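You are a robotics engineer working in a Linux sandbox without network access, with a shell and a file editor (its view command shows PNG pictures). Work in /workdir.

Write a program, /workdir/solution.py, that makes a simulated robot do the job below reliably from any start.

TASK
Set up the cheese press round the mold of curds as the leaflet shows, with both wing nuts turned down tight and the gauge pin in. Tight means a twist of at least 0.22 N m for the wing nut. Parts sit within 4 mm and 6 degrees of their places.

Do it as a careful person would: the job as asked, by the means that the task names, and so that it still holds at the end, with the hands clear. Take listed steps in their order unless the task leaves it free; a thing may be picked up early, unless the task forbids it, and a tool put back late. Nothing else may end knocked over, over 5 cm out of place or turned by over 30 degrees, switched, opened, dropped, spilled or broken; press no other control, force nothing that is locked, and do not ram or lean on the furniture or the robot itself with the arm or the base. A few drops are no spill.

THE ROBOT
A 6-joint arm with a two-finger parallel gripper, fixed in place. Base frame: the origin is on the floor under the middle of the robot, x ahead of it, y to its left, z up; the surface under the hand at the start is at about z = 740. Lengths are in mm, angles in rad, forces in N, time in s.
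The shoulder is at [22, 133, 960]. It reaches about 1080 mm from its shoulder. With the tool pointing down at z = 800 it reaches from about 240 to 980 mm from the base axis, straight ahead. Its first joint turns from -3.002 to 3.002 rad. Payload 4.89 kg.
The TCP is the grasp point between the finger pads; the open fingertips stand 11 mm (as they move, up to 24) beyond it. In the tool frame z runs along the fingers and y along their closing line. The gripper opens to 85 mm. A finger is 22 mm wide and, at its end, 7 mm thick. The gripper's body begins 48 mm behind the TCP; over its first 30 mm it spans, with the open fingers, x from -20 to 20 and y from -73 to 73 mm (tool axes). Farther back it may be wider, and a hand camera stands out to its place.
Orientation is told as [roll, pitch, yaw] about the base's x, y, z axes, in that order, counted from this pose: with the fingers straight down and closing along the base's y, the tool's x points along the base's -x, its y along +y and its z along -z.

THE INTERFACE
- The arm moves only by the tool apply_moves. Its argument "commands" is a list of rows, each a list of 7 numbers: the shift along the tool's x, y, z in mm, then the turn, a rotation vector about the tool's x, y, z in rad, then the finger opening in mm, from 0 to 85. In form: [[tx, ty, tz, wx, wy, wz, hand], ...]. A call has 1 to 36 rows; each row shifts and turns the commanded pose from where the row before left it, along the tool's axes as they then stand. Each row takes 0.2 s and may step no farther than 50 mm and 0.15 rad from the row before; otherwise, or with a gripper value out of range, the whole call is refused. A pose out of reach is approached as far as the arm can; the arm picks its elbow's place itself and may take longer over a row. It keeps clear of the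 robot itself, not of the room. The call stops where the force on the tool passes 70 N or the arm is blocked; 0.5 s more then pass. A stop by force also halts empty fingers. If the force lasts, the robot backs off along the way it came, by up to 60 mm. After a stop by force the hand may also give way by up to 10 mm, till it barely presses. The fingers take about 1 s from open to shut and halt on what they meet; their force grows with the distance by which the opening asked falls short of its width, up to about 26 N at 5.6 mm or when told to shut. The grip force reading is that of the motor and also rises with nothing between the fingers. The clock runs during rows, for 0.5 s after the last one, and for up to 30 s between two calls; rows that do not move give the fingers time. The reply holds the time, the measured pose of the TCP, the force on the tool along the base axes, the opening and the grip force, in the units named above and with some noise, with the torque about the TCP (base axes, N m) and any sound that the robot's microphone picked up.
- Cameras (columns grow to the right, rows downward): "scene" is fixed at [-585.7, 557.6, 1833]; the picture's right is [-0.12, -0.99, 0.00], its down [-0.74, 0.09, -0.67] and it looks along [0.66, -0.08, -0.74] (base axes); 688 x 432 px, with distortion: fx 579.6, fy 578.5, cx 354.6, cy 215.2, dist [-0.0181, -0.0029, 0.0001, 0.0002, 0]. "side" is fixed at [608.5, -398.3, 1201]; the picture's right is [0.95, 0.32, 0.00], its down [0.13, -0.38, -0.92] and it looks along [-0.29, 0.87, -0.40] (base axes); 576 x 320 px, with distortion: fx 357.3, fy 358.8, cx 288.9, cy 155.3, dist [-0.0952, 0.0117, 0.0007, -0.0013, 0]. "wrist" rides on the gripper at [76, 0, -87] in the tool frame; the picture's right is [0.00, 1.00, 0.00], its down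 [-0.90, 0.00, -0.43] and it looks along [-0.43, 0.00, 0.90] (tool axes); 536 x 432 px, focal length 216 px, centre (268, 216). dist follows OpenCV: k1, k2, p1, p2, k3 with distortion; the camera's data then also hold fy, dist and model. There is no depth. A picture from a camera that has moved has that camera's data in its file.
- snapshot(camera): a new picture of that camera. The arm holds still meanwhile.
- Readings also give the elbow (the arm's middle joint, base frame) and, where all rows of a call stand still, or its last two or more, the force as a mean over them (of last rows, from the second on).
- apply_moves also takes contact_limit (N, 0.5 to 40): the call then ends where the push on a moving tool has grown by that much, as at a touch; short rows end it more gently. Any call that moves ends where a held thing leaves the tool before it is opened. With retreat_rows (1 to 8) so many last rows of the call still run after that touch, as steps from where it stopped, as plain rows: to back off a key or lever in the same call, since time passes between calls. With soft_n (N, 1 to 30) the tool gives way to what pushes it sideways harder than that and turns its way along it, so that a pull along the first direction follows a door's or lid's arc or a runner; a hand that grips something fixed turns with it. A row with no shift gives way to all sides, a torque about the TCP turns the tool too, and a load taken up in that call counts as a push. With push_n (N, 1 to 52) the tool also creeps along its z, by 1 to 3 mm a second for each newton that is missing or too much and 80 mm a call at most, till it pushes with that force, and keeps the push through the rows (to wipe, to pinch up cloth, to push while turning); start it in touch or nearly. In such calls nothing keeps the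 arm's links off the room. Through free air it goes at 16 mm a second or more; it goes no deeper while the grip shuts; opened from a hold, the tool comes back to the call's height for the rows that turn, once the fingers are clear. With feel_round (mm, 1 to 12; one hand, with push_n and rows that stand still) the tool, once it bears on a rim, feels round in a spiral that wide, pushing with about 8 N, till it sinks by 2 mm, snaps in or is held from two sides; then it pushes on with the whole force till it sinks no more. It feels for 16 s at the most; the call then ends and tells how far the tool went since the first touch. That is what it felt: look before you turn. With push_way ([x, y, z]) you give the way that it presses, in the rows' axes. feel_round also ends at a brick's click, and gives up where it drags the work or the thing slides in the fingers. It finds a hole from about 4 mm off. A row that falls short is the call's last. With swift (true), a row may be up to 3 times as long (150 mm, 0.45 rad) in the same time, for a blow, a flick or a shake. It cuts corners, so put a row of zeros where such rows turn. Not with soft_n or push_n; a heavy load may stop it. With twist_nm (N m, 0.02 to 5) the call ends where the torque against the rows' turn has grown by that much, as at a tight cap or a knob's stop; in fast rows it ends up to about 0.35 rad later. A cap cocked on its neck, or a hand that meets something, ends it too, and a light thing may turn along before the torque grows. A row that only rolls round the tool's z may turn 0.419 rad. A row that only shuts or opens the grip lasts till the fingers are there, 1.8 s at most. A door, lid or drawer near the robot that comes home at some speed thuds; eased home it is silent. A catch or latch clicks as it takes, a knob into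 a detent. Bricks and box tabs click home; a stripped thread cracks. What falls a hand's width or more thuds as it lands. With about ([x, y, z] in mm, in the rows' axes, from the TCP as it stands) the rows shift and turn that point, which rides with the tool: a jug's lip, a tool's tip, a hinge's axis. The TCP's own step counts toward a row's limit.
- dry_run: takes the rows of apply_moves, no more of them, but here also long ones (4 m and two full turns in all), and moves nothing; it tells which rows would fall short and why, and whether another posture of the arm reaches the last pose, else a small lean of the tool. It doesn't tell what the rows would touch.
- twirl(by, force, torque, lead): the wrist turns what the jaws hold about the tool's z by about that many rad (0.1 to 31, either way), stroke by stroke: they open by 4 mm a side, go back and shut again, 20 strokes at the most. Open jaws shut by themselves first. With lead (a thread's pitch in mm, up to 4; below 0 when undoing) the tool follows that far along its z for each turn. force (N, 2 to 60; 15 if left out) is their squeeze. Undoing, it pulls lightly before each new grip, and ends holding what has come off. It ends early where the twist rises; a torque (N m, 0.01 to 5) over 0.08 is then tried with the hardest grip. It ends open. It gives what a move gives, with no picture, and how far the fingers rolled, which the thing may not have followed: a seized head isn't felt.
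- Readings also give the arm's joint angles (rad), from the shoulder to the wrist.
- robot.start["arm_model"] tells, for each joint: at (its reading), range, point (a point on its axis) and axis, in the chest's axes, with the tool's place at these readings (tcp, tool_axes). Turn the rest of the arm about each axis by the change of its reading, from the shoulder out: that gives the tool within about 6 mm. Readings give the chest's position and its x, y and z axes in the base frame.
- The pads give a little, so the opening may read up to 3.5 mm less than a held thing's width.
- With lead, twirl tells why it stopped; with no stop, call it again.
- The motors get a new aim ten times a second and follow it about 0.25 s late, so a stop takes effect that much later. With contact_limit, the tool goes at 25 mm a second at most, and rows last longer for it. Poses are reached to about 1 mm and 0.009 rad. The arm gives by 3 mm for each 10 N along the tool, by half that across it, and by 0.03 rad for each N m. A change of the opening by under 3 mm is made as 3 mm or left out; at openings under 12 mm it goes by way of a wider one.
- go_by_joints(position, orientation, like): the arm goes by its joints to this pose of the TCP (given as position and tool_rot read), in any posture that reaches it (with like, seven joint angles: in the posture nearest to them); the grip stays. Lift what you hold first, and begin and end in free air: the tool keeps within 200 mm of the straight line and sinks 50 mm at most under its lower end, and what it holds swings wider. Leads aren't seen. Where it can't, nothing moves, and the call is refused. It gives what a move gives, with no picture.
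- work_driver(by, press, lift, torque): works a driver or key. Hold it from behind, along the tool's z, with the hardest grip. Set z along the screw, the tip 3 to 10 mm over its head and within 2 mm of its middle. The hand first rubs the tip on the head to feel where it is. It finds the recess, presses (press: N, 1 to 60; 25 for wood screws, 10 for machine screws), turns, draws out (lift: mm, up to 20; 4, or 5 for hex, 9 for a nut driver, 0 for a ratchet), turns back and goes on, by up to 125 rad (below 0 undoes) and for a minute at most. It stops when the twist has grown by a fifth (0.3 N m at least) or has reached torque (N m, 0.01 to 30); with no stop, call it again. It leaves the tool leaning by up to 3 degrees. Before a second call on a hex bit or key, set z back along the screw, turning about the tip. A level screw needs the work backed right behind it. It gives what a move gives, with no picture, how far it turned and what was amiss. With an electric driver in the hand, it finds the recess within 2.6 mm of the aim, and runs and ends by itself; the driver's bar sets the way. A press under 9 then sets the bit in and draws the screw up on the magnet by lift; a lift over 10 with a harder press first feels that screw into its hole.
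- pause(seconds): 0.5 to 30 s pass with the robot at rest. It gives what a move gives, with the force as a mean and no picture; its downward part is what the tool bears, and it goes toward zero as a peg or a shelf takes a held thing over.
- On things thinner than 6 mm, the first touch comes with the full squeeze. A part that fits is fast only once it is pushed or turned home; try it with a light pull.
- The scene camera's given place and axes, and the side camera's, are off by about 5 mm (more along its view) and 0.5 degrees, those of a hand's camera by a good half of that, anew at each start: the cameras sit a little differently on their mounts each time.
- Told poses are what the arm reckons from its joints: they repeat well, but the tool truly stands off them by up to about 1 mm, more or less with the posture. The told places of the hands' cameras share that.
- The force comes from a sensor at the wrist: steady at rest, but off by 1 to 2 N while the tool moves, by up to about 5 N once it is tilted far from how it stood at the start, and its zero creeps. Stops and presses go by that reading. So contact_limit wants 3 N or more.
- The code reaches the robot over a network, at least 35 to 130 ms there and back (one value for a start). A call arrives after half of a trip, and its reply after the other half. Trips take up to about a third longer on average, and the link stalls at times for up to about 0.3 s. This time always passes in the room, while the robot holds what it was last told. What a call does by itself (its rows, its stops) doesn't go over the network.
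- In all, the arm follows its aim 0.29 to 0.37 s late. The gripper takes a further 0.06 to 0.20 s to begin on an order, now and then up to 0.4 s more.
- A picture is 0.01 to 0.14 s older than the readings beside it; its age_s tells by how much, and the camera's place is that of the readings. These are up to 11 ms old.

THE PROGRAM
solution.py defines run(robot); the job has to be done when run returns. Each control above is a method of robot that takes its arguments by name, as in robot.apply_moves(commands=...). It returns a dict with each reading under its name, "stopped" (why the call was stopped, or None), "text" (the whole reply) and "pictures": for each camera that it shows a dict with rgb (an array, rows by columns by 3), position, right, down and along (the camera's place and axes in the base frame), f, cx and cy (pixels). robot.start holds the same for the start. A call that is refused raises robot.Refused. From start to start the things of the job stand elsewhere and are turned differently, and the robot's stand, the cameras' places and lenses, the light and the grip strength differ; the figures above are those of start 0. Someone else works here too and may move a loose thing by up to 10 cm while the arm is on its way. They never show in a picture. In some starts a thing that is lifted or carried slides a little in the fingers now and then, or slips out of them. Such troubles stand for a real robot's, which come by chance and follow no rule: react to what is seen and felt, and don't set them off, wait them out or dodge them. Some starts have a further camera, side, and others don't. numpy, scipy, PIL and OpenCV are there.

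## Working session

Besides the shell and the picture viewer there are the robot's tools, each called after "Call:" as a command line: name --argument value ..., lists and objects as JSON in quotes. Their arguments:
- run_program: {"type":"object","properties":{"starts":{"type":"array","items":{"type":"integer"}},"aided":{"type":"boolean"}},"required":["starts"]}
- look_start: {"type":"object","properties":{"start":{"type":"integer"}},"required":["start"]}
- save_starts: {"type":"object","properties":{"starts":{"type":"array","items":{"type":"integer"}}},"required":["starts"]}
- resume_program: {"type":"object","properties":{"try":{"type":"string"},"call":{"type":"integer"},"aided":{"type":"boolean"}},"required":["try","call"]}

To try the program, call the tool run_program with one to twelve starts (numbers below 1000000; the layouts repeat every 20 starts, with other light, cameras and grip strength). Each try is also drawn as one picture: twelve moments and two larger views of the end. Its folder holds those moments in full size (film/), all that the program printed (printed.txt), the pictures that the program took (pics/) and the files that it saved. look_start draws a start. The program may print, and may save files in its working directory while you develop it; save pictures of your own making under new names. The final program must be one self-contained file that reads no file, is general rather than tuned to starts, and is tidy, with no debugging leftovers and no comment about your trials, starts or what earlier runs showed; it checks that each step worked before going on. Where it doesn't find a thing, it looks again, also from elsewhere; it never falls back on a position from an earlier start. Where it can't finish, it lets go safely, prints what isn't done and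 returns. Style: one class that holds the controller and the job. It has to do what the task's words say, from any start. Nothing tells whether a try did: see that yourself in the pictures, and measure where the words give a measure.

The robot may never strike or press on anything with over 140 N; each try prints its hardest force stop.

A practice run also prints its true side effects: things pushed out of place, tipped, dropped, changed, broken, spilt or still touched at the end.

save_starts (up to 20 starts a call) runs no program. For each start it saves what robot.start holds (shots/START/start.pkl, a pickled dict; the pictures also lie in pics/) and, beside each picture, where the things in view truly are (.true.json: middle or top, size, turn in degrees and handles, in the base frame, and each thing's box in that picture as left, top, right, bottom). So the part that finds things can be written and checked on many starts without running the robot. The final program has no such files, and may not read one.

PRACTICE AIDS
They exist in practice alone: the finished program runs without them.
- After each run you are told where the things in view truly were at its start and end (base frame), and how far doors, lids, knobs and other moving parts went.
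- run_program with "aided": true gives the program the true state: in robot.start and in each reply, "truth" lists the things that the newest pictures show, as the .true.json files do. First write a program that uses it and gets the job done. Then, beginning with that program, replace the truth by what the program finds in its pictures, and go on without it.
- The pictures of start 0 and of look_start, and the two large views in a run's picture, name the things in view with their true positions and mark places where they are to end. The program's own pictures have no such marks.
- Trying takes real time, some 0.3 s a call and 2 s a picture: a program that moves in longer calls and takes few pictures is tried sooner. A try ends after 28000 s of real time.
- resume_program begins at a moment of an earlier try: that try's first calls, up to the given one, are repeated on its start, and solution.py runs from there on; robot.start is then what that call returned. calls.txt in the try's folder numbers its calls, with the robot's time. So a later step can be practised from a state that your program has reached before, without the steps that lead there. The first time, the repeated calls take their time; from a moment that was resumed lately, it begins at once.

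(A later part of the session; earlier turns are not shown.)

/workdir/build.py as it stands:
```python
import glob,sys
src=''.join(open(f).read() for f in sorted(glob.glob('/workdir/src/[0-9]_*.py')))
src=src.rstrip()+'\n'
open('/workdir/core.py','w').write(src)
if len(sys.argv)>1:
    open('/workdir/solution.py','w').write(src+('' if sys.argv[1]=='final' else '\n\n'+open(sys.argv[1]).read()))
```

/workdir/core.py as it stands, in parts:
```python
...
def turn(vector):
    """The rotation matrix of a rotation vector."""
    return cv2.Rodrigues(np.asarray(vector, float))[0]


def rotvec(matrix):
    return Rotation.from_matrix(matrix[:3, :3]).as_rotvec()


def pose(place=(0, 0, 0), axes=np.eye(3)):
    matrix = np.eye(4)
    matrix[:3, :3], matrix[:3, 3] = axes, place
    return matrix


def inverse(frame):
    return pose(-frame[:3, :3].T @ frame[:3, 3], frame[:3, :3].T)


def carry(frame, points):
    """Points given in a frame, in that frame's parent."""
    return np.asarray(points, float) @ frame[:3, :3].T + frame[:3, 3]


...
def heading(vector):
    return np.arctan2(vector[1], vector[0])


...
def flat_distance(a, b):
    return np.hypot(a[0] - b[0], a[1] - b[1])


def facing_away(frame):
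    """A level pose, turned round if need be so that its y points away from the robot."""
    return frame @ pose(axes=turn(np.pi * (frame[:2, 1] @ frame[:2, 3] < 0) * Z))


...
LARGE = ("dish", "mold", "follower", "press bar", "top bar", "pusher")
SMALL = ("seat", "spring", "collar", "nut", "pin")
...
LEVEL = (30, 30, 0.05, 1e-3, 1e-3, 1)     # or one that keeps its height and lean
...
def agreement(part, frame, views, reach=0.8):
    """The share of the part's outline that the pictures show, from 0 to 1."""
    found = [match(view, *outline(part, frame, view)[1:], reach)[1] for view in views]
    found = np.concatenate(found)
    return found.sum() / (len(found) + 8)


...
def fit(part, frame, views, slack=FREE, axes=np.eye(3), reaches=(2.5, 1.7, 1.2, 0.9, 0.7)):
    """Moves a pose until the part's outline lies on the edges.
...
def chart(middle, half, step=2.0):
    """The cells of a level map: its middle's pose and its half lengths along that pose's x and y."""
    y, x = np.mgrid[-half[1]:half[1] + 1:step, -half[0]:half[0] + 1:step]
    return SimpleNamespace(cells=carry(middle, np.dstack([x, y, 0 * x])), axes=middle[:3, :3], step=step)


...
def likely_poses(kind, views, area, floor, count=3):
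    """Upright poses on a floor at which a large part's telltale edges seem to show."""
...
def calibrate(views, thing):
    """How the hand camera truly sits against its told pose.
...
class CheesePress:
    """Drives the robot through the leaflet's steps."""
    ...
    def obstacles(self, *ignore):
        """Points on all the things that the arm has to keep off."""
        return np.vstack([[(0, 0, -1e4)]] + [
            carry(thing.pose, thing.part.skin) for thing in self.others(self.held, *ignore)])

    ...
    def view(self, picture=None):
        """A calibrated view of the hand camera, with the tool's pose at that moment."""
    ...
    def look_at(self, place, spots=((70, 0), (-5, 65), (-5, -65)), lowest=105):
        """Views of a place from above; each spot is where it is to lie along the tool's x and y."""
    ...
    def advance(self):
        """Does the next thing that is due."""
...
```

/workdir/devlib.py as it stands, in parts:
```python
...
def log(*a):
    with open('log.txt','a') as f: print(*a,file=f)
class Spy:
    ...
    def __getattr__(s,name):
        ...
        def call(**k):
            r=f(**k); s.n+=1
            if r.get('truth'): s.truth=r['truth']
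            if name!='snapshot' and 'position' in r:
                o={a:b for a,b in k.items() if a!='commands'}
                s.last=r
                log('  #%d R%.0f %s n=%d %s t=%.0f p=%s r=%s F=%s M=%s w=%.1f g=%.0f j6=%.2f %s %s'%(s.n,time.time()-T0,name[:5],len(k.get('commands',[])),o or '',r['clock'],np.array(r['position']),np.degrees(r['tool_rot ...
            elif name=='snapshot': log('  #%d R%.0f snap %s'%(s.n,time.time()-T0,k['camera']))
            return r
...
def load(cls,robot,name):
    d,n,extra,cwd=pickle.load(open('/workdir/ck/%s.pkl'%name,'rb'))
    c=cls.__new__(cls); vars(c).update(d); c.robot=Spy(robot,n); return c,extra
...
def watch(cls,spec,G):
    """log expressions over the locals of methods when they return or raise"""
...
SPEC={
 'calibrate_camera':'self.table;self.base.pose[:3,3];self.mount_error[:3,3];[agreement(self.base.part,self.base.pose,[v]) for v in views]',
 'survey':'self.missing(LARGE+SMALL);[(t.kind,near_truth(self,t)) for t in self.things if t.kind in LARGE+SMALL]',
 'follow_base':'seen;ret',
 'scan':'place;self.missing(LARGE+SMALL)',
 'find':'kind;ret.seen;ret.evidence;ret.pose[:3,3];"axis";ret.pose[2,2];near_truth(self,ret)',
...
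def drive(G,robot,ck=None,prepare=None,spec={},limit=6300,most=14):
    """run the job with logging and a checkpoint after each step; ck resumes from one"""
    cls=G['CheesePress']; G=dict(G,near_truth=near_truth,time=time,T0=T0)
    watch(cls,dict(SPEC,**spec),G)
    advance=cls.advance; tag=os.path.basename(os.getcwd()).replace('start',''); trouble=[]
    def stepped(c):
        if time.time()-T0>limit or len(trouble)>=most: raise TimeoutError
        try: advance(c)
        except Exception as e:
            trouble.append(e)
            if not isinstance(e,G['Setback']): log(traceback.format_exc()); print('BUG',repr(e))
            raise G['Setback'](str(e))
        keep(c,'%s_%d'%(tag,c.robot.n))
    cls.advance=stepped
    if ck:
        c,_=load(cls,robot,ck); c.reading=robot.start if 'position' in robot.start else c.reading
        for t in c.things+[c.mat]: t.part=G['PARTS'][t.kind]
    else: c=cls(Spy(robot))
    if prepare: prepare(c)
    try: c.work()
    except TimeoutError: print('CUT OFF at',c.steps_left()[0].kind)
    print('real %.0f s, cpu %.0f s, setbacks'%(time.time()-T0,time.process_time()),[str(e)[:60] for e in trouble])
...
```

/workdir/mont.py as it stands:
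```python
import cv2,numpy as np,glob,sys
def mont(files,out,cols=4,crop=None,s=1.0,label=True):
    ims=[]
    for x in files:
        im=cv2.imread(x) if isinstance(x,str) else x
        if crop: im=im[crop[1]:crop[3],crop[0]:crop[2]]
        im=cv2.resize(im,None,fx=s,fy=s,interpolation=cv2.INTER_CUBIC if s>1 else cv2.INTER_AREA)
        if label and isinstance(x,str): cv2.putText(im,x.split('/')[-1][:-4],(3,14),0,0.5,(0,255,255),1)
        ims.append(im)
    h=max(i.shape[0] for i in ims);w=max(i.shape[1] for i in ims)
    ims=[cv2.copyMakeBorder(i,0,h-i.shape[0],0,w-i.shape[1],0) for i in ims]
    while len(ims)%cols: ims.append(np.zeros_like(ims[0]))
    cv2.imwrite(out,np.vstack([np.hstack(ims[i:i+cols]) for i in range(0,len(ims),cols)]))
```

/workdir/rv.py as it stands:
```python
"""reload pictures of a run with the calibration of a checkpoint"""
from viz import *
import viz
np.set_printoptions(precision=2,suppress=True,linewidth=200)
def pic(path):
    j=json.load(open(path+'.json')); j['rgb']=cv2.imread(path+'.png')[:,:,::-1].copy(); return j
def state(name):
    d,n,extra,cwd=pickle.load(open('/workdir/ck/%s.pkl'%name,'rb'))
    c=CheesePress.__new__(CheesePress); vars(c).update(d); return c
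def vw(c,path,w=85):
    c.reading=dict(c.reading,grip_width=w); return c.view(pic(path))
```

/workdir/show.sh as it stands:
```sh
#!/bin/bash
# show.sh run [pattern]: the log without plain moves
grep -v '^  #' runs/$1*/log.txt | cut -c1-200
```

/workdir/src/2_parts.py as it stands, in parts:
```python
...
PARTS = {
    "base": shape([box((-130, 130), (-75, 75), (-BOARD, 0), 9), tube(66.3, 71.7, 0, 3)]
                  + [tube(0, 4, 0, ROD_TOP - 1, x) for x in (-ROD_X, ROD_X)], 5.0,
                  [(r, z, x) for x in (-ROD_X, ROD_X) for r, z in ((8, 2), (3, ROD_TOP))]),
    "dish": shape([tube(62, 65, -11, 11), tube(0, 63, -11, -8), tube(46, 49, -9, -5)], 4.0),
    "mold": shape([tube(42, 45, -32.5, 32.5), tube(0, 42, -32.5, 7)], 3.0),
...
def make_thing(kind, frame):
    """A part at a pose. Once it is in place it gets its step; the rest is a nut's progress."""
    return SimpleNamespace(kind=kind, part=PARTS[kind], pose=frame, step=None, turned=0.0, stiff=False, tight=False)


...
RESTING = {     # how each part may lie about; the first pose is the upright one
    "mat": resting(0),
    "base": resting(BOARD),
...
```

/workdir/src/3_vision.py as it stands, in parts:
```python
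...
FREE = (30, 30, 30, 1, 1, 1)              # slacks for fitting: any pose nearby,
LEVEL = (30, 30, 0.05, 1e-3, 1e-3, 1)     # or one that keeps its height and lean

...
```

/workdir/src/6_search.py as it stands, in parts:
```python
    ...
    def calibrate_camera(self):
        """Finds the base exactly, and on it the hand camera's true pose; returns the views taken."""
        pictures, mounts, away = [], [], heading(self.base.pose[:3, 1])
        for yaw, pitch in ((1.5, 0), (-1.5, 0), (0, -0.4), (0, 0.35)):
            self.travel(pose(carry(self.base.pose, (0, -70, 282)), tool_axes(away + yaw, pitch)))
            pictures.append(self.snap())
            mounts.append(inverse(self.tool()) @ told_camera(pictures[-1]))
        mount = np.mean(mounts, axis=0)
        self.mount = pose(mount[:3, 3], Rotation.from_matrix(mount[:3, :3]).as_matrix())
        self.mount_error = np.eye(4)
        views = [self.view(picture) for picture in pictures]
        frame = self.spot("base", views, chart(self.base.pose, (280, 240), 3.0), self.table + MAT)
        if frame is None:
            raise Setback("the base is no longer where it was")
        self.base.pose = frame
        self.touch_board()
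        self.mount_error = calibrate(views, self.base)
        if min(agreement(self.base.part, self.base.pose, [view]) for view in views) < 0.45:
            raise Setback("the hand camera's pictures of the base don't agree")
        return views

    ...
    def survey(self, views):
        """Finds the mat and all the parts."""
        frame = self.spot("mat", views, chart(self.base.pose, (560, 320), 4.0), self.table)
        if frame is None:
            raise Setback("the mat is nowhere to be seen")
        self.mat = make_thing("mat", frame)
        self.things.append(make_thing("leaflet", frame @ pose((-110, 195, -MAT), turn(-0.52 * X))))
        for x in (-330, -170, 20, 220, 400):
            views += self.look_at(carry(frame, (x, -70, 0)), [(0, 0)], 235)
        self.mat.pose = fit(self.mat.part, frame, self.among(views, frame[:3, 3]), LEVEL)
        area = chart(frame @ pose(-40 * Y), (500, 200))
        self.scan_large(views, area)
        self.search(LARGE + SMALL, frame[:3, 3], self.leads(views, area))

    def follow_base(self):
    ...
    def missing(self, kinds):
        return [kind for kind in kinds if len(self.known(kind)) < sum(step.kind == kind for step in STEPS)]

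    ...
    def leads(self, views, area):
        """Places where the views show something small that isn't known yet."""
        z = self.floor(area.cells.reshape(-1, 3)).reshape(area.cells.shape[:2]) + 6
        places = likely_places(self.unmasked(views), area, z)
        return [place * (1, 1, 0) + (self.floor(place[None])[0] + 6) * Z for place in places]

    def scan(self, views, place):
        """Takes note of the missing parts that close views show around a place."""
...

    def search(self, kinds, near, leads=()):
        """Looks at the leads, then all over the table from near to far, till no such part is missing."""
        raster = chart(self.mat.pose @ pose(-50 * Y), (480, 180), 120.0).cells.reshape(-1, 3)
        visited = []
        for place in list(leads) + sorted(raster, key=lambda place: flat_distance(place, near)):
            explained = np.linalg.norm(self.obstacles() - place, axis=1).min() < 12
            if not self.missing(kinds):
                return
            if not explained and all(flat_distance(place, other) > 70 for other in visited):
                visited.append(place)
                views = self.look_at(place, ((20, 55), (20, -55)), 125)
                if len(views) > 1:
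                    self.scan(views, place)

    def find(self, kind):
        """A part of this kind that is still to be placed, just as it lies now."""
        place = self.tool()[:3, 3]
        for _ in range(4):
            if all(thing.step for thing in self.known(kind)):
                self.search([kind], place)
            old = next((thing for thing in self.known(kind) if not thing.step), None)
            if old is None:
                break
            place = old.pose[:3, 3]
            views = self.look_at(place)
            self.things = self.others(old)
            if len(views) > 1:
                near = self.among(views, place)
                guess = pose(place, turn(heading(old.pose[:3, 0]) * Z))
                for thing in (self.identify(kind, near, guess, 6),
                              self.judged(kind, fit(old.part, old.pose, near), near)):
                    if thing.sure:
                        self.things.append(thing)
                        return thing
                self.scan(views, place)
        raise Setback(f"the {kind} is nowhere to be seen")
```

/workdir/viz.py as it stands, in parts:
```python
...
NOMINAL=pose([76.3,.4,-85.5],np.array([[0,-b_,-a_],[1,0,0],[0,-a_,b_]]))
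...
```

```bash
cd /workdir && ./show.sh 025_start29 | tail -n +151 | cut -c1-170; echo ======; ./show.sh 025_start20 | grep -v -e shows_press -e ' take ' | cut -c1-170 | head -120
```

```text
#420 recover ?
#426 scan [731.77 340.5  739.76] ()
#432 find seat 0.64 60.38 [695.31 394.67 756.25] axis 0.91 err[ 1.3 -0.3  0.2] T0
#435 pick FAILED[the seat is no longer where it was] seat z [-0.06  0.21 -0.98] seen 0.41 w 25.60 37.50 grip ?
#435 take FAILED[the seat is no longer where it was] seat 40 True 0.59
#435 advance FAILED[the seat is no longer where it was] seat 932.60 2728.03 250.61
#437 recover ?
#443 find seat 0.66 62.69 [695.24 394.71 755.81] axis 0.93 err[ 1.2 -0.3 -0.2] T0
#449 reach FAILED[something is in the way of the fingers] 3.97 4.58 True [ 1.21 -2.25  6.22]
#449 pick FAILED[something is in the way of the fingers] seat z [-0.11  0.27 -0.96] seen 0.46 w 25.60 37.50 grip ?
#449 take FAILED[something is in the way of the fingers] seat 40 True 0.59
#449 advance FAILED[something is in the way of the fingers] seat 970.40 2843.83 260.18
#451 recover ?
#457 find seat 0.63 58.86 [695.41 394.54 757.15] axis 0.92 err[ 1.4 -0.5  1.2] T0
#464 reach FAILED[something is in the way of the fingers] 5.84 6.27 True [ 0.46 -1.01  4.72]
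#464 pick FAILED[something is in the way of the fingers] seat z [-0.09  0.25 -0.96] seen 0.47 w 25.60 38.10 grip ?
#464 take FAILED[something is in the way of the fingers] seat 40 True 0.69
#464 advance FAILED[something is in the way of the fingers] seat 1009.50 2952.39 269.08
#466 recover ?
#472 find seat 0.64 59.53 [694.78 395.16 755.4 ] axis 0.93 err[ 0.8  0.2 -0.6] T0
#478 reach FAILED[something is in the way of the fingers] 2.72 2.92 True [ 0.76 -3.27  8.07]
#478 pick FAILED[something is in the way of the fingers] seat z [-0.05  0.37 -0.93] seen 0.35 w 25.60 37.50 grip ?
#478 take FAILED[something is in the way of the fingers] seat 40 True 0.68
#478 advance FAILED[something is in the way of the fingers] seat 1046.70 3067.43 278.25
#480 recover ?
#486 find seat 0.65 62.24 [695.49 394.7  756.53] axis 0.94 err[ 1.5 -0.3  0.5] T0
#486 pick FAILED[no free way for the arm] seat z [-0.01  0.11 -0.99] seen ? w 25.60 85.20 grip ?
#486 take FAILED[no free way for the arm] seat 40 True 0.65
#486 advance FAILED[no free way for the arm] seat 1060.90 3118.04 287.60
#488 recover ?
#494 find seat 0.64 60.21 [695.53 394.74 755.89] axis 0.91 err[ 1.5 -0.3 -0.1] T0
#500 reach FAILED[something is in the way of the fingers] 3.73 3.67 True [-1.76 -1.74  7.13]
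#500 pick FAILED[something is in the way of the fingers] seat z [ 0.14  0.38 -0.91] seen 0.35 w 25.60 38.10 grip ?
#500 take FAILED[something is in the way of the fingers] seat 40 True 0.73
#500 advance FAILED[something is in the way of the fingers] seat 1102.90 3246.37 295.94
#502 recover ?
======
#13 calibrate_camera 740.42 [360.65 530.99 778.42] [-0.39  1.43 -5.13] (0.77 0.81 0.77 0.73)
#13 survey FAILED[the mat is nowhere to be seen] (dish mold follower press bar top bar pusher seat spring collar nut pin) ()
#13 advance FAILED[the mat is nowhere to be seen] dish 32.20 85.76 9.56
#15 recover ?
#28 calibrate_camera 740.32 [360.51 531.25 778.32] [ 0.4   2.25 -4.51] (0.81 0.77 0.79 0.73)
#28 survey FAILED[the mat is nowhere to be seen] (dish mold follower press bar top bar pusher seat spring collar nut pin) ()
#28 advance FAILED[the mat is nowhere to be seen] dish 69.60 164.85 18.13
#30 recover ?
#43 calibrate_camera 740.12 [360.71 531.13 778.12] [ 1.12  2.13 -4.47] (0.82 0.79 0.80 0.72)
#43 survey FAILED[the mat is nowhere to be seen] (dish mold follower press bar top bar pusher seat spring collar nut pin) ()
#43 advance FAILED[the mat is nowhere to be seen] dish 107.20 238.14 26.94
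#45 recover ?
#58 calibrate_camera 740.32 [360.57 531.07 778.32] [ 1.06  2.57 -4.25] (0.82 0.78 0.80 0.70)
#58 survey FAILED[the mat is nowhere to be seen] (dish mold follower press bar top bar pusher seat spring collar nut pin) ()
#58 advance FAILED[the mat is nowhere to be seen] dish 144.40 309.05 35.66
#60 recover ?
#73 calibrate_camera 740.22 [360.64 531.19 778.22] [ 0.67  1.32 -4.6 ] (0.80 0.79 0.77 0.73)
#87 scan [621.11 274.42 746.23] (seat spring nut pin)
#91 scan [496.61 322.37 746.23] (spring pin)
#95 scan [475.47 253.05 746.23] (spring pin)
#99 scan [107.06 883.37 746.22] (spring pin)
#103 scan [ -1.71 774.35 746.22] (spring pin)
#107 scan [689.02 251.87 746.23] (spring pin)
#111 scan [542.03 175.34 746.23] ()
#111 survey () ((dish err[-0.3  1.7 -3.1] T0) (mold err[20.3 66.3 -0.5] T0) (follower err[ 0.6  0.4 -0.5] T0) (press bar err[ 0.2  1.3 -1.2] T0) (top bar err[ 0.6  1.2 -1
#111 advance dish 308.30 694.14 124.94
#117 find dish 0.56 392.88 [231.17 726.04 756.95] axis 1.00 err[ 1.2  1.  -6.1] T0
#123 reach 17.06 17.35 False [ 1.12 -1.09  0.18]
#125 pick dish z [ 0.03 -0.   -1.  ] seen 0.44 w 4 2.80 grip [-1.29 63.5  23.15]
#127 study_grip dish False 0.67 0.67 [ 1.37  0.58 -0.  ] [1.39 0.59 0.06] [0.57 0.08 0.  ]
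#129 study_grip dish False 0.64 0.64 [ 1.39  0.56 -0.  ] [ 1.44  0.39 -0.47] [ 0.92 -0.17  0.01]
#129 study_slot 0.65 [[-0.79 -0.83 -0.01]]
#129 aim dish 0.00 [-0.01 -0.01 -1.  ]
#133 tap [416. 563.] 7 -1.50 (-1.33 [-0.62  0.4 ])
#139 check dish 0.68 0.48 [ 0.44  1.11 -0.23] [-0.45 -0.05 11.69] err[-0.7  0.5 -0.1] T0
#139 advance dish 367.40 823.59 132.89
#145 scan [ 88.31 768.33 783.5 ] (mold)
#149 scan [ 96.54 759.15 740.98] (mold)
#153 scan [ 11.6  843.92 741.22] (mold)
#157 scan [181.3  844.09 741.35] (mold)
#161 scan [181.47 674.38 740.74] (mold)
#165 scan [ 96.37 928.86 741.59] (mold)
#169 scan [-73.17 758.98 740.85] (mold)
#173 scan [266.24 759.32 741.11] (mold)
#177 scan [ 96.71 589.45 740.37] (mold)
#181 scan [-73.   589.28 740.24] (mold)
#185 scan [266.41 589.62 740.5 ] (mold)
#189 scan [-157.94  674.04  740.48] (mold)
#193 scan [ 11.94 504.51 740.  ] (mold)
#197 scan [351.18 674.55 740.87] (mold)
#201 scan [181.64 504.68 740.13] (mold)
#205 scan [ 96.88 419.74 739.76] (mold)
#209 scan [351.35 504.85 740.26] (mold)
#213 scan [436.12 589.79 740.63] (mold)
#217 scan [181.81 334.97 739.52] (mold)
#221 scan [436.29 420.08 740.03] (mold)
#225 scan [521.06 505.02 740.4 ] (mold)
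#229 scan [351.52 335.14 739.66] (mold)
#233 scan [266.75 250.21 739.29] (mold)
#237 scan [521.23 335.31 739.79] (mold)
#241 scan [436.46 250.38 739.42] (mold)
#245 scan [351.69 165.44 739.05] (mold)
#249 scan [606.16 250.55 739.55] (mold)
#253 scan [521.4  165.61 739.18] (mold)
#257 scan [436.63  80.67 738.81] (mold)
#261 scan [691.1  165.78 739.31] (mold)
#265 scan [775.87 250.72 739.68] (mold)
#269 scan [606.33  80.84 738.94] (mold)
#273 scan [521.57  -4.1  738.57] (mold)
#273 find FAILED[the mold is nowhere to be seen] mold ? ? ? axis ? ?
#273 advance FAILED[the mold is nowhere to be seen] mold 586.30 1280.33 164.60
#275 recover ?
#279 scan [521.57  -4.1  738.57] (mold)
#283 scan [436.63  80.67 738.81] (mold)
#287 scan [606.33  80.84 738.94] (mold)
#291 scan [521.4  165.61 739.18] (mold)
#295 scan [351.69 165.44 739.05] (mold)
#299 scan [436.46 250.38 739.42] (mold)
#303 scan [691.1  165.78 739.31] (mold)
#307 scan [606.16 250.55 739.55] (mold)
#311 scan [521.23 335.31 739.79] (mold)
#315 scan [266.75 250.21 739.29] (mold)
#319 scan [351.52 335.14 739.66] (mold)
#323 scan [775.87 250.72 739.68] (mold)
#327 scan [436.29 420.08 740.03] (mold)
#331 scan [181.81 334.97 739.52] (mold)
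#335 scan [521.06 505.02 740.4 ] (mold)
#339 scan [351.35 504.85 740.26] (mold)
#343 scan [436.12 589.79 740.63] (mold)
#347 scan [ 96.88 419.74 739.76] (mold)
#351 scan [181.64 504.68 740.13] (mold)
#355 scan [266.41 589.62 740.5 ] (mold)
#359 scan [351.18 674.55 740.87] (mold)
#363 scan [ 11.94 504.51 740.  ] (mold)
#367 scan [ 96.71 589.45 740.37] (mold)
#371 scan [181.47 674.38 740.74] (mold)
#375 scan [266.24 759.32 741.11] (mold)
#379 scan [-73.   589.28 740.24] (mold)
#383 scan [ 96.54 759.15 740.98] (mold)
#387 scan [181.3  844.09 741.35] (mold)
#391 scan [-157.94  674.04  740.48] (mold)
#395 scan [-73.17 758.98 740.85] ()
#401 find mold 0.71 362.28 [ 67.59 702.7  784.52] axis 1.00 err[-0.4  0.7  0.5] T0
#406 reach 56.18 56.19 False [ 0.    0.04 -0.41]
#408 pick mold z [ 0.  0. -1.] seen 0.69 w 4 4.30 grip [-0.17 43.5  36.42]
#410 study_grip mold True 0.55 0.67 [-0.27 -0.26  0.05] [-0.59  0.06  1.83] [ 0.63  0.04 -0.  ]
#412 study_grip mold False 0.66 0.66 [-0.01 -0.   -0.01] [ 0.   -0.02 -0.06] [ 0.07 -0.03 -0.  ]
#414 study_grip mold False 0.66 0.67 [-0.04  0.02 -0.03] [ 0.01 -0.04 -0.29] [-0.02 -0.04 -0.  ]
#414 study_slot 0.66 [[-0.25  0.56 -0.01]]
#414 aim mold 0.00 [-0.01 -0.   -1.  ]
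#418 tap [403. 520.] 7 -1.50 (-0.41 [0.39 0.59])
#424 check mold 0.71 0.61 [ 1.23  0.79 -0.31] [-0.26  1.65 37.  ] err[-0.4  0.7  0.2] T0
#424 advance mold 823.00 1822.61 195.09
#430 find follower 0.68 181.24 [101.98 568.48 765.76] axis 1.00 err[-0.   0.5 -0.2] T0
#435 reach 23.18 22.13 False [ 0.12  0.4  -0.48]
#437 pick follower z [ 0.01  0.01 -1.  ] seen 0.64 w 25 25.70 grip [ 0.34  0.   21.02]
#439 study_grip follower False 0.66 0.70 [0.45 0.66 0.05] [0.26 0.65 0.95] [-0.26 -0.84 -0.  ]
#441 study_grip follower False 0.64 0.68 [0.42 0.67 0.06] [0.18 0.64 1.12] [-0.29 -0.85 -0.  ]
#441 study_slot 0.65 [[ 0.16 -0.18 -0.  ]]
#441 aim follower 0.00 [ 0.   -0.01 -1.  ]
```

```bash
cd /workdir && ./show.sh 025_start21 | grep -v -e shows_press -e ' take ' -e ' scan ' | cut -c1-170 | head -70; grep ' survey' runs/025_start2*/log.txt | cut -c1-900
```

```text
#13 calibrate_camera 740.52 [395.21 565.67 778.52] [ 0.14 -1.77  3.62] (0.81 0.84 0.79 0.75)
#13 survey FAILED[the mat is nowhere to be seen] (dish mold follower press bar top bar pusher seat spring collar nut pin) ()
#13 advance FAILED[the mat is nowhere to be seen] dish 31.80 81.93 9.29
#15 recover ?
#28 calibrate_camera 740.42 [395.1  565.65 778.42] [-1.03 -0.09  4.02] (0.78 0.83 0.79 0.70)
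#132 survey () ((dish err[-1.4  0.1 -1.2] T0) (mold err[-0.7 -0.1  0.7] T0) (follower err[ 0.3 -0.4  0.9] T14) (press bar err[-0.2  0.3  0.5] T0) (top bar err[ 2.3  3.3 -
#132 advance dish 370.50 815.46 156.87
#138 find dish 0.50 295.33 [267.62 759.91 756.53] axis 1.00 err[ 2.6 -0.1 -6.5] T0
#144 reach 15.86 16.09 False [-0.15 -0.03  0.11]
#146 pick dish z [ 0.04  0.01 -1.  ] seen 0.28 w 4 2.80 grip [-0.03 63.5  23.34]
#148 study_grip dish False 0.64 0.64 [-1.41 -0.75  0.04] [-1.46 -0.61  0.28] [-0.57  0.38  0.  ]
#150 study_grip dish False 0.60 0.61 [-1.34 -0.59  0.04] [-1.48 -0.42  0.4 ] [-0.5   0.29  0.  ]
#150 study_slot 0.71 [[-0.46  1.36  0.  ]]
#150 aim dish 0.00 [ 0.    0.01 -1.  ]
#154 tap [450. 597.] 7 -1.50 (-1.00 [0.33 0.43])
#160 check dish 0.67 0.53 [ 1.63 -0.63  0.03] [ 0.31  1.34 11.69] err[0.2 0.3 0.1] T0
#160 advance dish 423.80 961.42 164.33
#166 find mold 0.45 135.60 [125.08 803.88 779.75] axis 1.00 err[ 1.1  0.9 -4.3] T0
#172 reach 50.98 50.99 False [-0.24  0.16  0.2 ]
#174 pick mold z [-0.01 -0.01 -1.  ] seen 0.46 w 4 4.00 grip [-0.09 43.5  37.02]
#176 study_grip mold True 0.22 0.45 [-0.25 -0.37 -0.  ] [-3.19 -0.82 -1.8 ] [-0.11 -0.34 -0.  ]
#178 study_grip mold True 0.45 0.63 [ 0.06 -0.19 -0.03] [ 0.59 -0.43 -2.59] [-0.11 -0.63 -0.  ]
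#180 study_grip mold False 0.64 0.64 [ 0.01 -0.02 -0.01] [ 0.02 -0.04 -0.05] [ 0.01  0.02 -0.  ]
#182 study_grip mold False 0.65 0.65 [ 0.04  0.02 -0.02] [ 0.09 -0.05 -0.15] [-0.04  0.08 -0.  ]
#182 study_slot 0.68 [[ 0.04  0.35 -0.01]]
#182 aim mold 0.00 [ 0.   -0.01 -1.  ]
#186 tap [436. 553.] 7 -1.50 (-0.33 [-0.01 -0.3 ])
#192 check mold 0.70 0.60 [-0.98 -0.11  0.09] [-0.64  0.47 36.99] err[-0.1  1.3  0.4] T0
#192 advance mold 468.60 1090.39 168.13
#198 find follower 0.67 179.68 [ 88.04 579.2  763.94] axis 0.97 err[ 1.  -0.8 -0.1] T14
#204 reach 16.51 16.14 False [0.68 0.38 0.04]
#206 pick follower z [ 0.15  0.18 -0.97] seen 0.65 w 25 25.60 grip [ 0.52 -0.   21.26]
#208 study_grip follower False 0.62 0.65 [-0.23 -0.87  0.05] [-0.7  -0.7   1.58] [ 0.28 -1.43  0.01]
#210 study_grip follower False 0.65 0.66 [-0.25 -0.9   0.04] [-0.45 -0.85  1.06] [ 0.54 -0.94  0.01]
#210 study_slot 0.67 [[ 0.55 -0.64  0.  ]]
#210 aim follower 0.00 [-0.    0.01 -1.  ]
#215 tap [395. 566.] 29 -1.50 (0.46 [0.18 0.5 ])
#221 check follower 0.67 0.58 [-1.03  1.05 -0.13] [-0.91  0.18 58.7 ] err[-0.6  0.2  0.1] T0
#221 advance follower 512.20 1204.71 171.25
#369 find FAILED[the pusher is nowhere to be seen] pusher ? ? ? axis ? ?
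#369 advance FAILED[the pusher is nowhere to be seen] pusher 747.40 1712.68 208.27
#371 recover ?
#617 find FAILED[the pusher is nowhere to be seen] pusher ? ? ? axis ? ?
#617 advance FAILED[the pusher is nowhere to be seen] pusher 1126.40 2558.30 264.83
#619 recover ?
#747 find FAILED[the pusher is nowhere to be seen] pusher ? ? ? axis ? ?
#747 advance FAILED[the pusher is nowhere to be seen] pusher 1316.40 3058.29 292.13
#749 recover ?
#877 find FAILED[the pusher is nowhere to be seen] pusher ? ? ? axis ? ?
#877 advance FAILED[the pusher is nowhere to be seen] pusher 1521.60 3511.23 323.61
#879 recover ?
#1125 find FAILED[the pusher is nowhere to be seen] pusher ? ? ? axis ? ?
#1125 advance FAILED[the pusher is nowhere to be seen] pusher 1903.00 4265.75 382.42
#1127 recover ?
#1255 find FAILED[the pusher is nowhere to be seen] pusher ? ? ? axis ? ?
#1255 advance FAILED[the pusher is nowhere to be seen] pusher 2099.80 4683.93 412.29
#1257 recover ?
#1407 find FAILED[the pusher is nowhere to be seen] pusher ? ? ? axis ? ?
#1407 advance FAILED[the pusher is nowhere to be seen] pusher 2342.40 5265.23 450.02
#1409 recover ?
#1655 find FAILED[the pusher is nowhere to be seen] pusher ? ? ? axis ? ?
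#1655 advance FAILED[the pusher is nowhere to be seen] pusher 2730.30 6379.02 514.91
#1657 recover ?
runs/025_start20/log.txt:#13 survey FAILED[the mat is nowhere to be seen] (dish mold follower press bar top bar pusher seat spring collar nut pin) ()
runs/025_start20/log.txt:#28 survey FAILED[the mat is nowhere to be seen] (dish mold follower press bar top bar pusher seat spring collar nut pin) ()
runs/025_start20/log.txt:#43 survey FAILED[the mat is nowhere to be seen] (dish mold follower press bar top bar pusher seat spring collar nut pin) ()
runs/025_start20/log.txt:#58 survey FAILED[the mat is nowhere to be seen] (dish mold follower press bar top bar pusher seat spring collar nut pin) ()
runs/025_start20/log.txt:#111 survey () ((dish err[-0.3  1.7 -3.1] T0) (mold err[20.3 66.3 -0.5] T0) (follower err[ 0.6  0.4 -0.5] T0) (press bar err[ 0.2  1.3 -1.2] T0) (top bar err[ 0.6  1.2 -1.1] T0) (pusher err[-0.2  1.2 -2.2] T0) (collar err[-0.2  0.8 -1.4] T0) (nut err[-1.   2.5 -7.1] T90) (collar err[ 9.6 96.1 -4.8] T0) (seat err[-0.7  0.4 -0.4] T0) (seat err[-1.3  0.8 -3.5] T0) (nut err[ 0.1  1.6 -2.3] T90) (spring err[-0.2  1.3 -0. ] T90) (spring err[0.6 0.7 6. ] T0) (pin err[-0.3  0.7 31.8] T0))
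runs/025_start21/log.txt:#13 survey FAILED[the mat is nowhere to be seen] (dish mold follower press bar top bar pusher seat spring collar nut pin) ()
runs/025_start21/log.txt:#132 survey () ((dish err[-1.4  0.1 -1.2] T0) (mold err[-0.7 -0.1  0.7] T0) (follower err[ 0.3 -0.4  0.9] T14) (press bar err[-0.2  0.3  0.5] T0) (top bar err[ 2.3  3.3 -6.7] T0) (pusher err[-1.   1.2 -5.6] T24) (collar err[ 0.7  0.7 -0.7] T0) (collar err[0.5 1.4 1.1] T0) (nut err[ 0.8 -0.1 -0.6] T89) (pin err[196.  142.7 -40.1] T0) (seat err[0.5 0.3 0.2] T52) (spring err[ 0.1  0.6 -4.8] T0) (nut err[ 0.1 -0.2 -0.3] T90) (seat err[0.6 0.2 0.9] T0) (spring err[ 0.7  0.7 -4.1] T0))
runs/025_start27/log.txt:#13 survey FAILED[the mat is nowhere to be seen] (dish mold follower press bar top bar pusher seat spring collar nut pin) ()
runs/025_start27/log.txt:#28 survey FAILED[the mat is nowhere to be seen] (dish mold follower press bar top bar pusher seat spring collar nut pin) ()
runs/025_start27/log.txt:#43 survey FAILED[the mat is nowhere to be seen] (dish mold follower press bar top bar pusher seat spring collar nut pin) ()
runs/025_start27/log.txt:#58 survey FAILED[the mat is nowhere to be seen] (dish mold follower press bar top bar pusher seat spring collar nut pin) ()
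runs/025_start27/log.txt:#73 survey FAILED[the mat is nowhere to be seen] (dish mold follower press bar top bar pusher seat spring collar nut pin) ()
runs/025_start27/log.txt:#88 survey FAILED[the mat is nowhere to be seen] (dish mold follower press bar top bar pusher seat spring collar nut pin) ()
runs/025_start27/log.txt:#103 survey FAILED[the mat is nowhere to be seen] (dish mold follower press bar top bar pusher seat spring collar nut pin) ()
runs/025_start27/log.txt:#118 survey FAILED[the mat is nowhere to be seen] (dish mold follower press bar top bar pusher seat spring collar nut pin) ()
runs/025_start29/log.txt:#13 survey FAILED[the mat is nowhere to be seen] (dish mold follower press bar top bar pusher seat spring collar nut pin) ()
runs/025_start29/log.txt:#124 survey () ((dish err[-0.1 -0.1 -2.3] T0) (mold err[-0.1 -0.2  0.5] T0) (follower err[ 0.2  0.8 -0.7] T16) (press bar err[-0.1 -0.1 -1.2] T0) (top bar err[ 0.4  1.3 -2.2] T0) (pusher err[0.8 0.3 1.2] T0) (pin err[ 1.8 -1.3 26.7] T0) (seat err[-0.1 -0.6 -2.8] T0) (seat err[-0.7 -1.5 -1.9] T0) (collar err[-0.2  0.3 -0.2] T0) (collar err[-0.4  0.6  0.3] T0) (spring err[  0.9  -3.9 -12.4] T0) (spring err[-0.  -0.3 -0.4] T0) (nut err[ 1.1 -0.2 -2.6] T90) (nut err[-506.7  412.8  -12.8] T90))
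```

```bash
cd /workdir && python3 -c "
import json,numpy as np
d=json.load(open('shots/0/all.json'))
for x in d: print({k:v for k,v in x.items() if k not in('box',)})
" | cut -c1-220; ls shots/0 shots/0/pics; cat tool_list.py
```

```text
{'name': 'cheese press base', 'centre': [361.0, 530.0, 853.0], 'size': [260.0, 150.0, 202.0], 'yaw': -45.0, 'tilt': 0, 'foot_top_z': [752.0, 954.0]}
{'name': 'whey dish', 'centre': [230.0, 725.0, 763.0], 'size': [130.0, 130.0, 22.0], 'yaw': -45.0, 'tilt': 0, 'foot_top_z': [752.0, 774.0]}
{'name': 'curd mold', 'centre': [88.0, 767.0, 784.0], 'size': [90.0, 90.0, 65.0], 'yaw': -45.0, 'tilt': 0, 'foot_top_z': [752.0, 817.0]}
{'name': 'follower disc', 'centre': [103.0, 568.0, 766.0], 'size': [82.0, 82.0, 29.0], 'yaw': 113.0, 'tilt': 0, 'foot_top_z': [752.0, 781.0]}
{'name': 'pusher block', 'centre': [-17.0, 686.0, 771.0], 'size': [54.0, 54.0, 38.0], 'yaw': -63.0, 'tilt': 0, 'foot_top_z': [752.0, 790.0]}
{'name': 'press bar', 'centre': [254.0, 463.0, 760.0], 'size': [230.0, 34.0, 16.0], 'yaw': 130.0, 'tilt': 0, 'foot_top_z': [752.0, 768.0]}
{'name': 'top bar', 'centre': [626.0, 385.0, 758.0], 'size': [230.0, 28.0, 12.0], 'yaw': -45.0, 'tilt': 0, 'foot_top_z': [752.0, 764.0]}
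{'name': 'spring seat', 'centre': [402.0, 254.0, 756.0], 'size': [26.0, 26.0, 8.0], 'yaw': -137.0, 'tilt': 0, 'foot_top_z': [752.0, 760.0]}
{'name': 'press spring', 'centre': [615.0, 130.0, 756.0], 'size': [18.0, 18.0, 32.0], 'yaw': 123.0, 'tilt': 0, 'foot_top_z': [740.0, 772.0]}
{'name': 'brass collar', 'centre': [477.0, 257.0, 756.0], 'size': [22.0, 22.0, 8.0], 'yaw': -87.0, 'tilt': 0, 'foot_top_z': [752.0, 760.0]}
{'name': 'spring seat', 'centre': [496.0, 325.0, 756.0], 'size': [26.0, 26.0, 8.0], 'yaw': 73.0, 'tilt': 0, 'foot_top_z': [752.0, 760.0]}
{'name': 'press spring', 'centre': [392.0, 183.0, 749.0], 'size': [18.0, 18.0, 32.0], 'yaw': 135.0, 'tilt': 90, 'foot_top_z': [736.0, 761.0]}
{'name': 'brass collar', 'centre': [617.0, 275.0, 756.0], 'size': [22.0, 22.0, 8.0], 'yaw': -102.0, 'tilt': 0, 'foot_top_z': [752.0, 760.0]}
{'name': 'gauge pin', 'centre': [530.0, 170.0, 792.0], 'size': [18.0, 18.0, 80.0], 'yaw': -45.0, 'tilt': 0, 'foot_top_z': [752.0, 832.0]}
{'name': 'wing nut', 'centre': [504.0, 99.0, 750.0], 'size': [42.0, 17.0, 21.0], 'yaw': 66.0, 'tilt': 82, 'foot_top_z': [732.0, 768.0]}
{'name': 'wing nut', 'centre': [519.0, 371.0, 760.0], 'size': [42.0, 17.0, 21.0], 'yaw': 90.0, 'tilt': 90, 'foot_top_z': [752.0, 769.0]}
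shots/0:
all.json
pics
start.pkl

shots/0/pics:
000_scene.json
000_scene.png
000_scene.true.json
000_side.json
000_side.png
000_side.true.json
000_wrist.json
000_wrist.png
000_wrist.true.json
import json,pickle,sys
import numpy as np
for s in range(20):
    d=pickle.load(open(f'shots/{s}/start.pkl','rb'))
    T=[]
    for c in ('scene','wrist','side'):
        try:
            for x in json.load(open(f'shots/{s}/pics/000_{c}.true.json'))['things']:
                if not any(y['name']==x['name'] and y['centre']==x['centre'] for y in T): T.append(x)
        except FileNotFoundError: pass
    json.dump(T,open(f'shots/{s}/all.json','w'))
    ab={'cheese press base':'BASE','whey dish':'dish','curd mold':'mold','follower disc':'foll','pusher block':'push','press bar':'pbar','top bar':'tbar','spring seat':'seat','press spring':'spr','brass collar':'col','gauge pin':'pin','wing nut':'nut'}
    print('==',s,d['position'],len(T),round(d['pictures']['wrist']['f']),' '.join(f"{ab.get(x['name'],x['name'])}({x['centre'][0]:.0f},{x['centre'][1]:.0f},{x['centre'][2]:.0f}"+(f" y{x['yaw']:.0f}" if x['name'] in('cheese press base','press bar','top bar') else '')+(f" T{x['tilt']}" if x['tilt'] else '')+')' for x in sorted(T,key=lambda x:x['name'])))
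```

```bash
cd /workdir && python3 -c "
from mont import mont
mont(['runs/025_start29/pics/%s.png'%n for n in ['002_scene','005_wrist','008_wrist','010_wrist','013_wrist','000_side']],'pics/m.png',3)
"
```

```text
(no output)
```

View /workdir/pics/m.png

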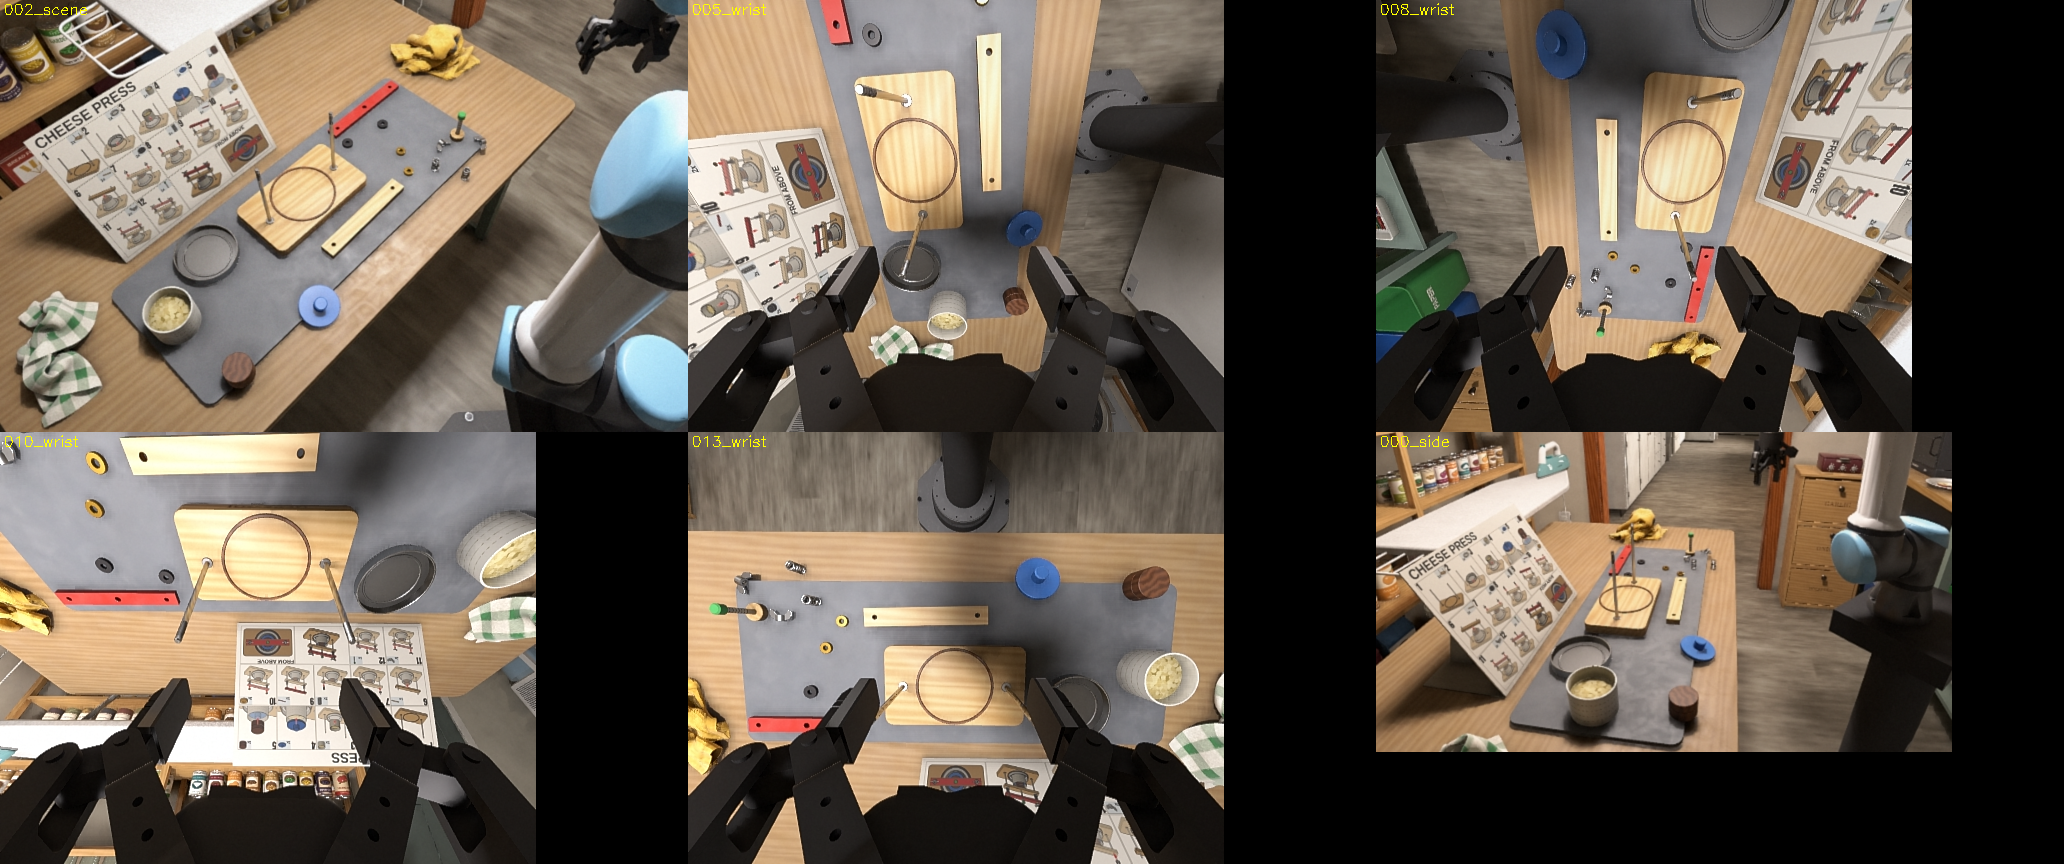

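```bash
cd /workdir && sed -i 's/"mat": resting(0),/"mat": resting(MAT),/' src/2_parts.py && python3 - <<'E'
import re
p='src/6_search.py'; s=open(p).read()
s=s.replace("""        pictures, mounts, away = [], [], heading(self.base.pose[:3, 1])
""","""        pictures, mounts, away = [], [], heading(self.base.pose[:3, 1])
        self.opening = 85.0
""")
open(p,'w').write(s)
E
python3 build.py && cat > o1.py <<'E'
from rv import *
import time,re
def first(start,run='025'):
    d=pickle.load(open('shots/%d/start.pkl'%(start%20),'rb'))
    c=CheesePress(SimpleNamespace(start=d))
    P='runs/%s_start%d/pics/'%(run,start)
    ps=[pic(f[:-5]) for f in sorted(glob.glob(P+'*wrist.json'))[1:5]]
    L=open('runs/%s_start%d/log.txt'%(run,start)).read()
    m=re.search(r'calibrate_camera ([\d.]+) \[([^\]]*)\]',L); c.table=float(m.group(1))
    c.mount=NOMINAL.copy(); c.reading=dict(c.reading,grip_width=85)
    views=[c.view(p) for p in ps]
    T=json.load(open('shots/%d/all.json'%(start%20)))[0]
    c.base=make_thing('base',facing_away(pose((*T['centre'][:2],c.table+38),turn(Z*np.radians(T['yaw'])))))
    c.things=[c.base]
    c.mount_error=calibrate(views,c.base)
    return c,views
if __name__=='__main__':
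  for s in (29,20,21,27):
    c,views=first(s)
    t=time.time()
    fr=likely_poses('mat',views,chart(c.base.pose,(560,320),4.0),c.table)
    for f in fr:
        g=fit(PARTS['mat'],f,views,LEVEL,reaches=(4,3,2,1.4,1)); g=facing_away(g)
        print(s,agreement(PARTS['mat'],g,views).round(2),carry(inverse(c.base.pose),g[:3,3]),np.degrees(rotvec(inverse(c.base.pose)@g)),round(time.time()-t,1))
E
python3 o1.py
```

```text
29 0.75 [ -0.65 -35.22 -26.07] [-0.07  0.02  0.05] 2.6
29 0.64 [103.02 -35.14 -26.03] [-0.06 -0.03  0.02] 2.6
29 0.37 [ -0.72 -86.97 -26.01] [ 0.02 -0.    0.71] 2.6
20 0.74 [ -1.27 -34.74 -26.08] [-0.09  0.    0.02] 2.5
20 0.63 [112.54 -34.86 -26.04] [-0.06 -0.03 -0.03] 2.6
20 0.61 [-92.38 -34.76 -26.05] [-0.07  0.06  0.03] 2.6
21 0.68 [ -1.18 -34.96 -26.09] [-0.11  0.01  0.03] 2.5
21 0.56 [140.02 -35.02 -26.05] [-0.08 -0.05  0.  ] 2.6
21 0.57 [ 87.24 -34.99 -26.05] [-0.08 -0.03  0.01] 2.6
27 0.62 [  3.73 -34.96 -25.99] [-0.03 -0.01 -0.21] 2.5
27 0.55 [100.97 -35.34 -26.02] [-0.04  0.01 -0.2 ] 2.5
27 0.54 [-94.15 -34.54 -26.  ] [-0.04 -0.   -0.24] 2.5
```

```bash
cd /workdir && df -h . | tail -1 && python3 - <<'E'
p='src/3_vision.py'; s=open(p).read()
s=s.replace("LEVEL = (30, 30, 0.05, 1e-3, 1e-3, 1) ","LEVEL = (30, 30, 0.01, 1e-5, 1e-5, 1) ")
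open(p,'w').write(s)
p='src/6_search.py'; s=open(p).read()
s=s.replace("""        self.search(LARGE + SMALL, frame[:3, 3], self.leads(views, area))
""","""        self.search(LARGE + SMALL, self.leads(views, area))
""")
old=s[s.index("    def search(self"):s.index("    def find(self")]
new='''    def search(self, kinds, places):
        """Looks closely at one place after another, till no such part is missing."""
        visited = []
        for place in places:
            if not self.missing(kinds):
                return
            explained = np.linalg.norm(self.obstacles() - place, axis=1).min() < 12
            if not explained and all(flat_distance(place, other) > 70 for other in visited):
                visited.append(place)
                views = self.look_at(place, ((20, 55), (20, -55)), 125)
                if len(views) > 1:
                    self.scan(views, place)

'''
s=s.replace(old,new)
s=s.replace("""                self.search([kind], place)
""","""                raster = chart(self.mat.pose @ pose(-50 * Y), (480, 180), 120.0).cells.reshape(-1, 3)
                self.search([kind], sorted(raster, key=lambda spot: flat_distance(spot, place)))
""")
open(p,'w').write(s)
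p='devlib.py'; s=open(p).read()
s=s.replace("""            elif name=='snapshot': log(""","""            elif name=='snapshot': s.shots.append(s.n); log(""")
s+='''
def record(cls):
    """note which snapshots each look took, for analysis offline"""
    look=cls.look_at; looks=[]
    def noted(c,place,*a,**k):
        first=len(c.robot.shots); views=look(c,place,*a,**k)
        looks.append(dict(by=sys._getframe(1).f_code.co_name,place=np.array(place),shots=list(range(first,len(c.robot.shots))),n=c.robot.n,truth=c.robot.truth,
                          things=[(t.kind,t.pose.copy()) for t in c.things]))
        pickle.dump(looks,open('looks.pkl','wb')); return views
    cls.look_at=noted
'''
s=s.replace("    watch(cls,dict(SPEC,**spec),G)\n","    watch(cls,dict(SPEC,**spec),G); record(cls)\n")
s=s.replace(""" 'survey':'self.missing(LARGE+SMALL);[""",""" 'survey':'carry(inverse(self.base.pose),self.mat.pose[:3,3]);self.missing(LARGE+SMALL);[""")
open(p,'w').write(s)
E
cat > t8.py <<'E'
import sys; sys.path.insert(0,"/workdir")
import devlib
def run(robot):
    def work(c):
        c.advance()
        c.search=lambda *a:None
        for kind in ['follower','pusher','seat','seat','collar','collar','spring','spring','nut','nut','pin']:
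            try: c.find(kind)
            except Setback as e: print(e)
        devlib.log('clock',c.reading['clock'])
    CheesePress.work=work
    devlib.drive(globals(),robot,limit=900)
E
python3 build.py t8.py && head -20 runs/025_start29/calls.txt
```

```text
/dev/vda        252G  2.3G   79G   3% /
1 1.1 s apply_moves
2 1.2 s snapshot
3 10.0 s apply_moves
4 10.1 s snapshot
5 15.5 s apply_moves
6 15.6 s snapshot
7 19.0 s apply_moves
8 19.1 s snapshot
9 21.2 s apply_moves
10 21.4 s snapshot
11 25.3 s apply_moves
12 31.7 s apply_moves
13 32.7 s apply_moves
14 36.9 s apply_moves
15 38.8 s apply_moves
16 40.7 s apply_moves
17 40.9 s snapshot
18 48.2 s apply_moves
19 48.3 s snapshot
20 53.7 s apply_moves
```

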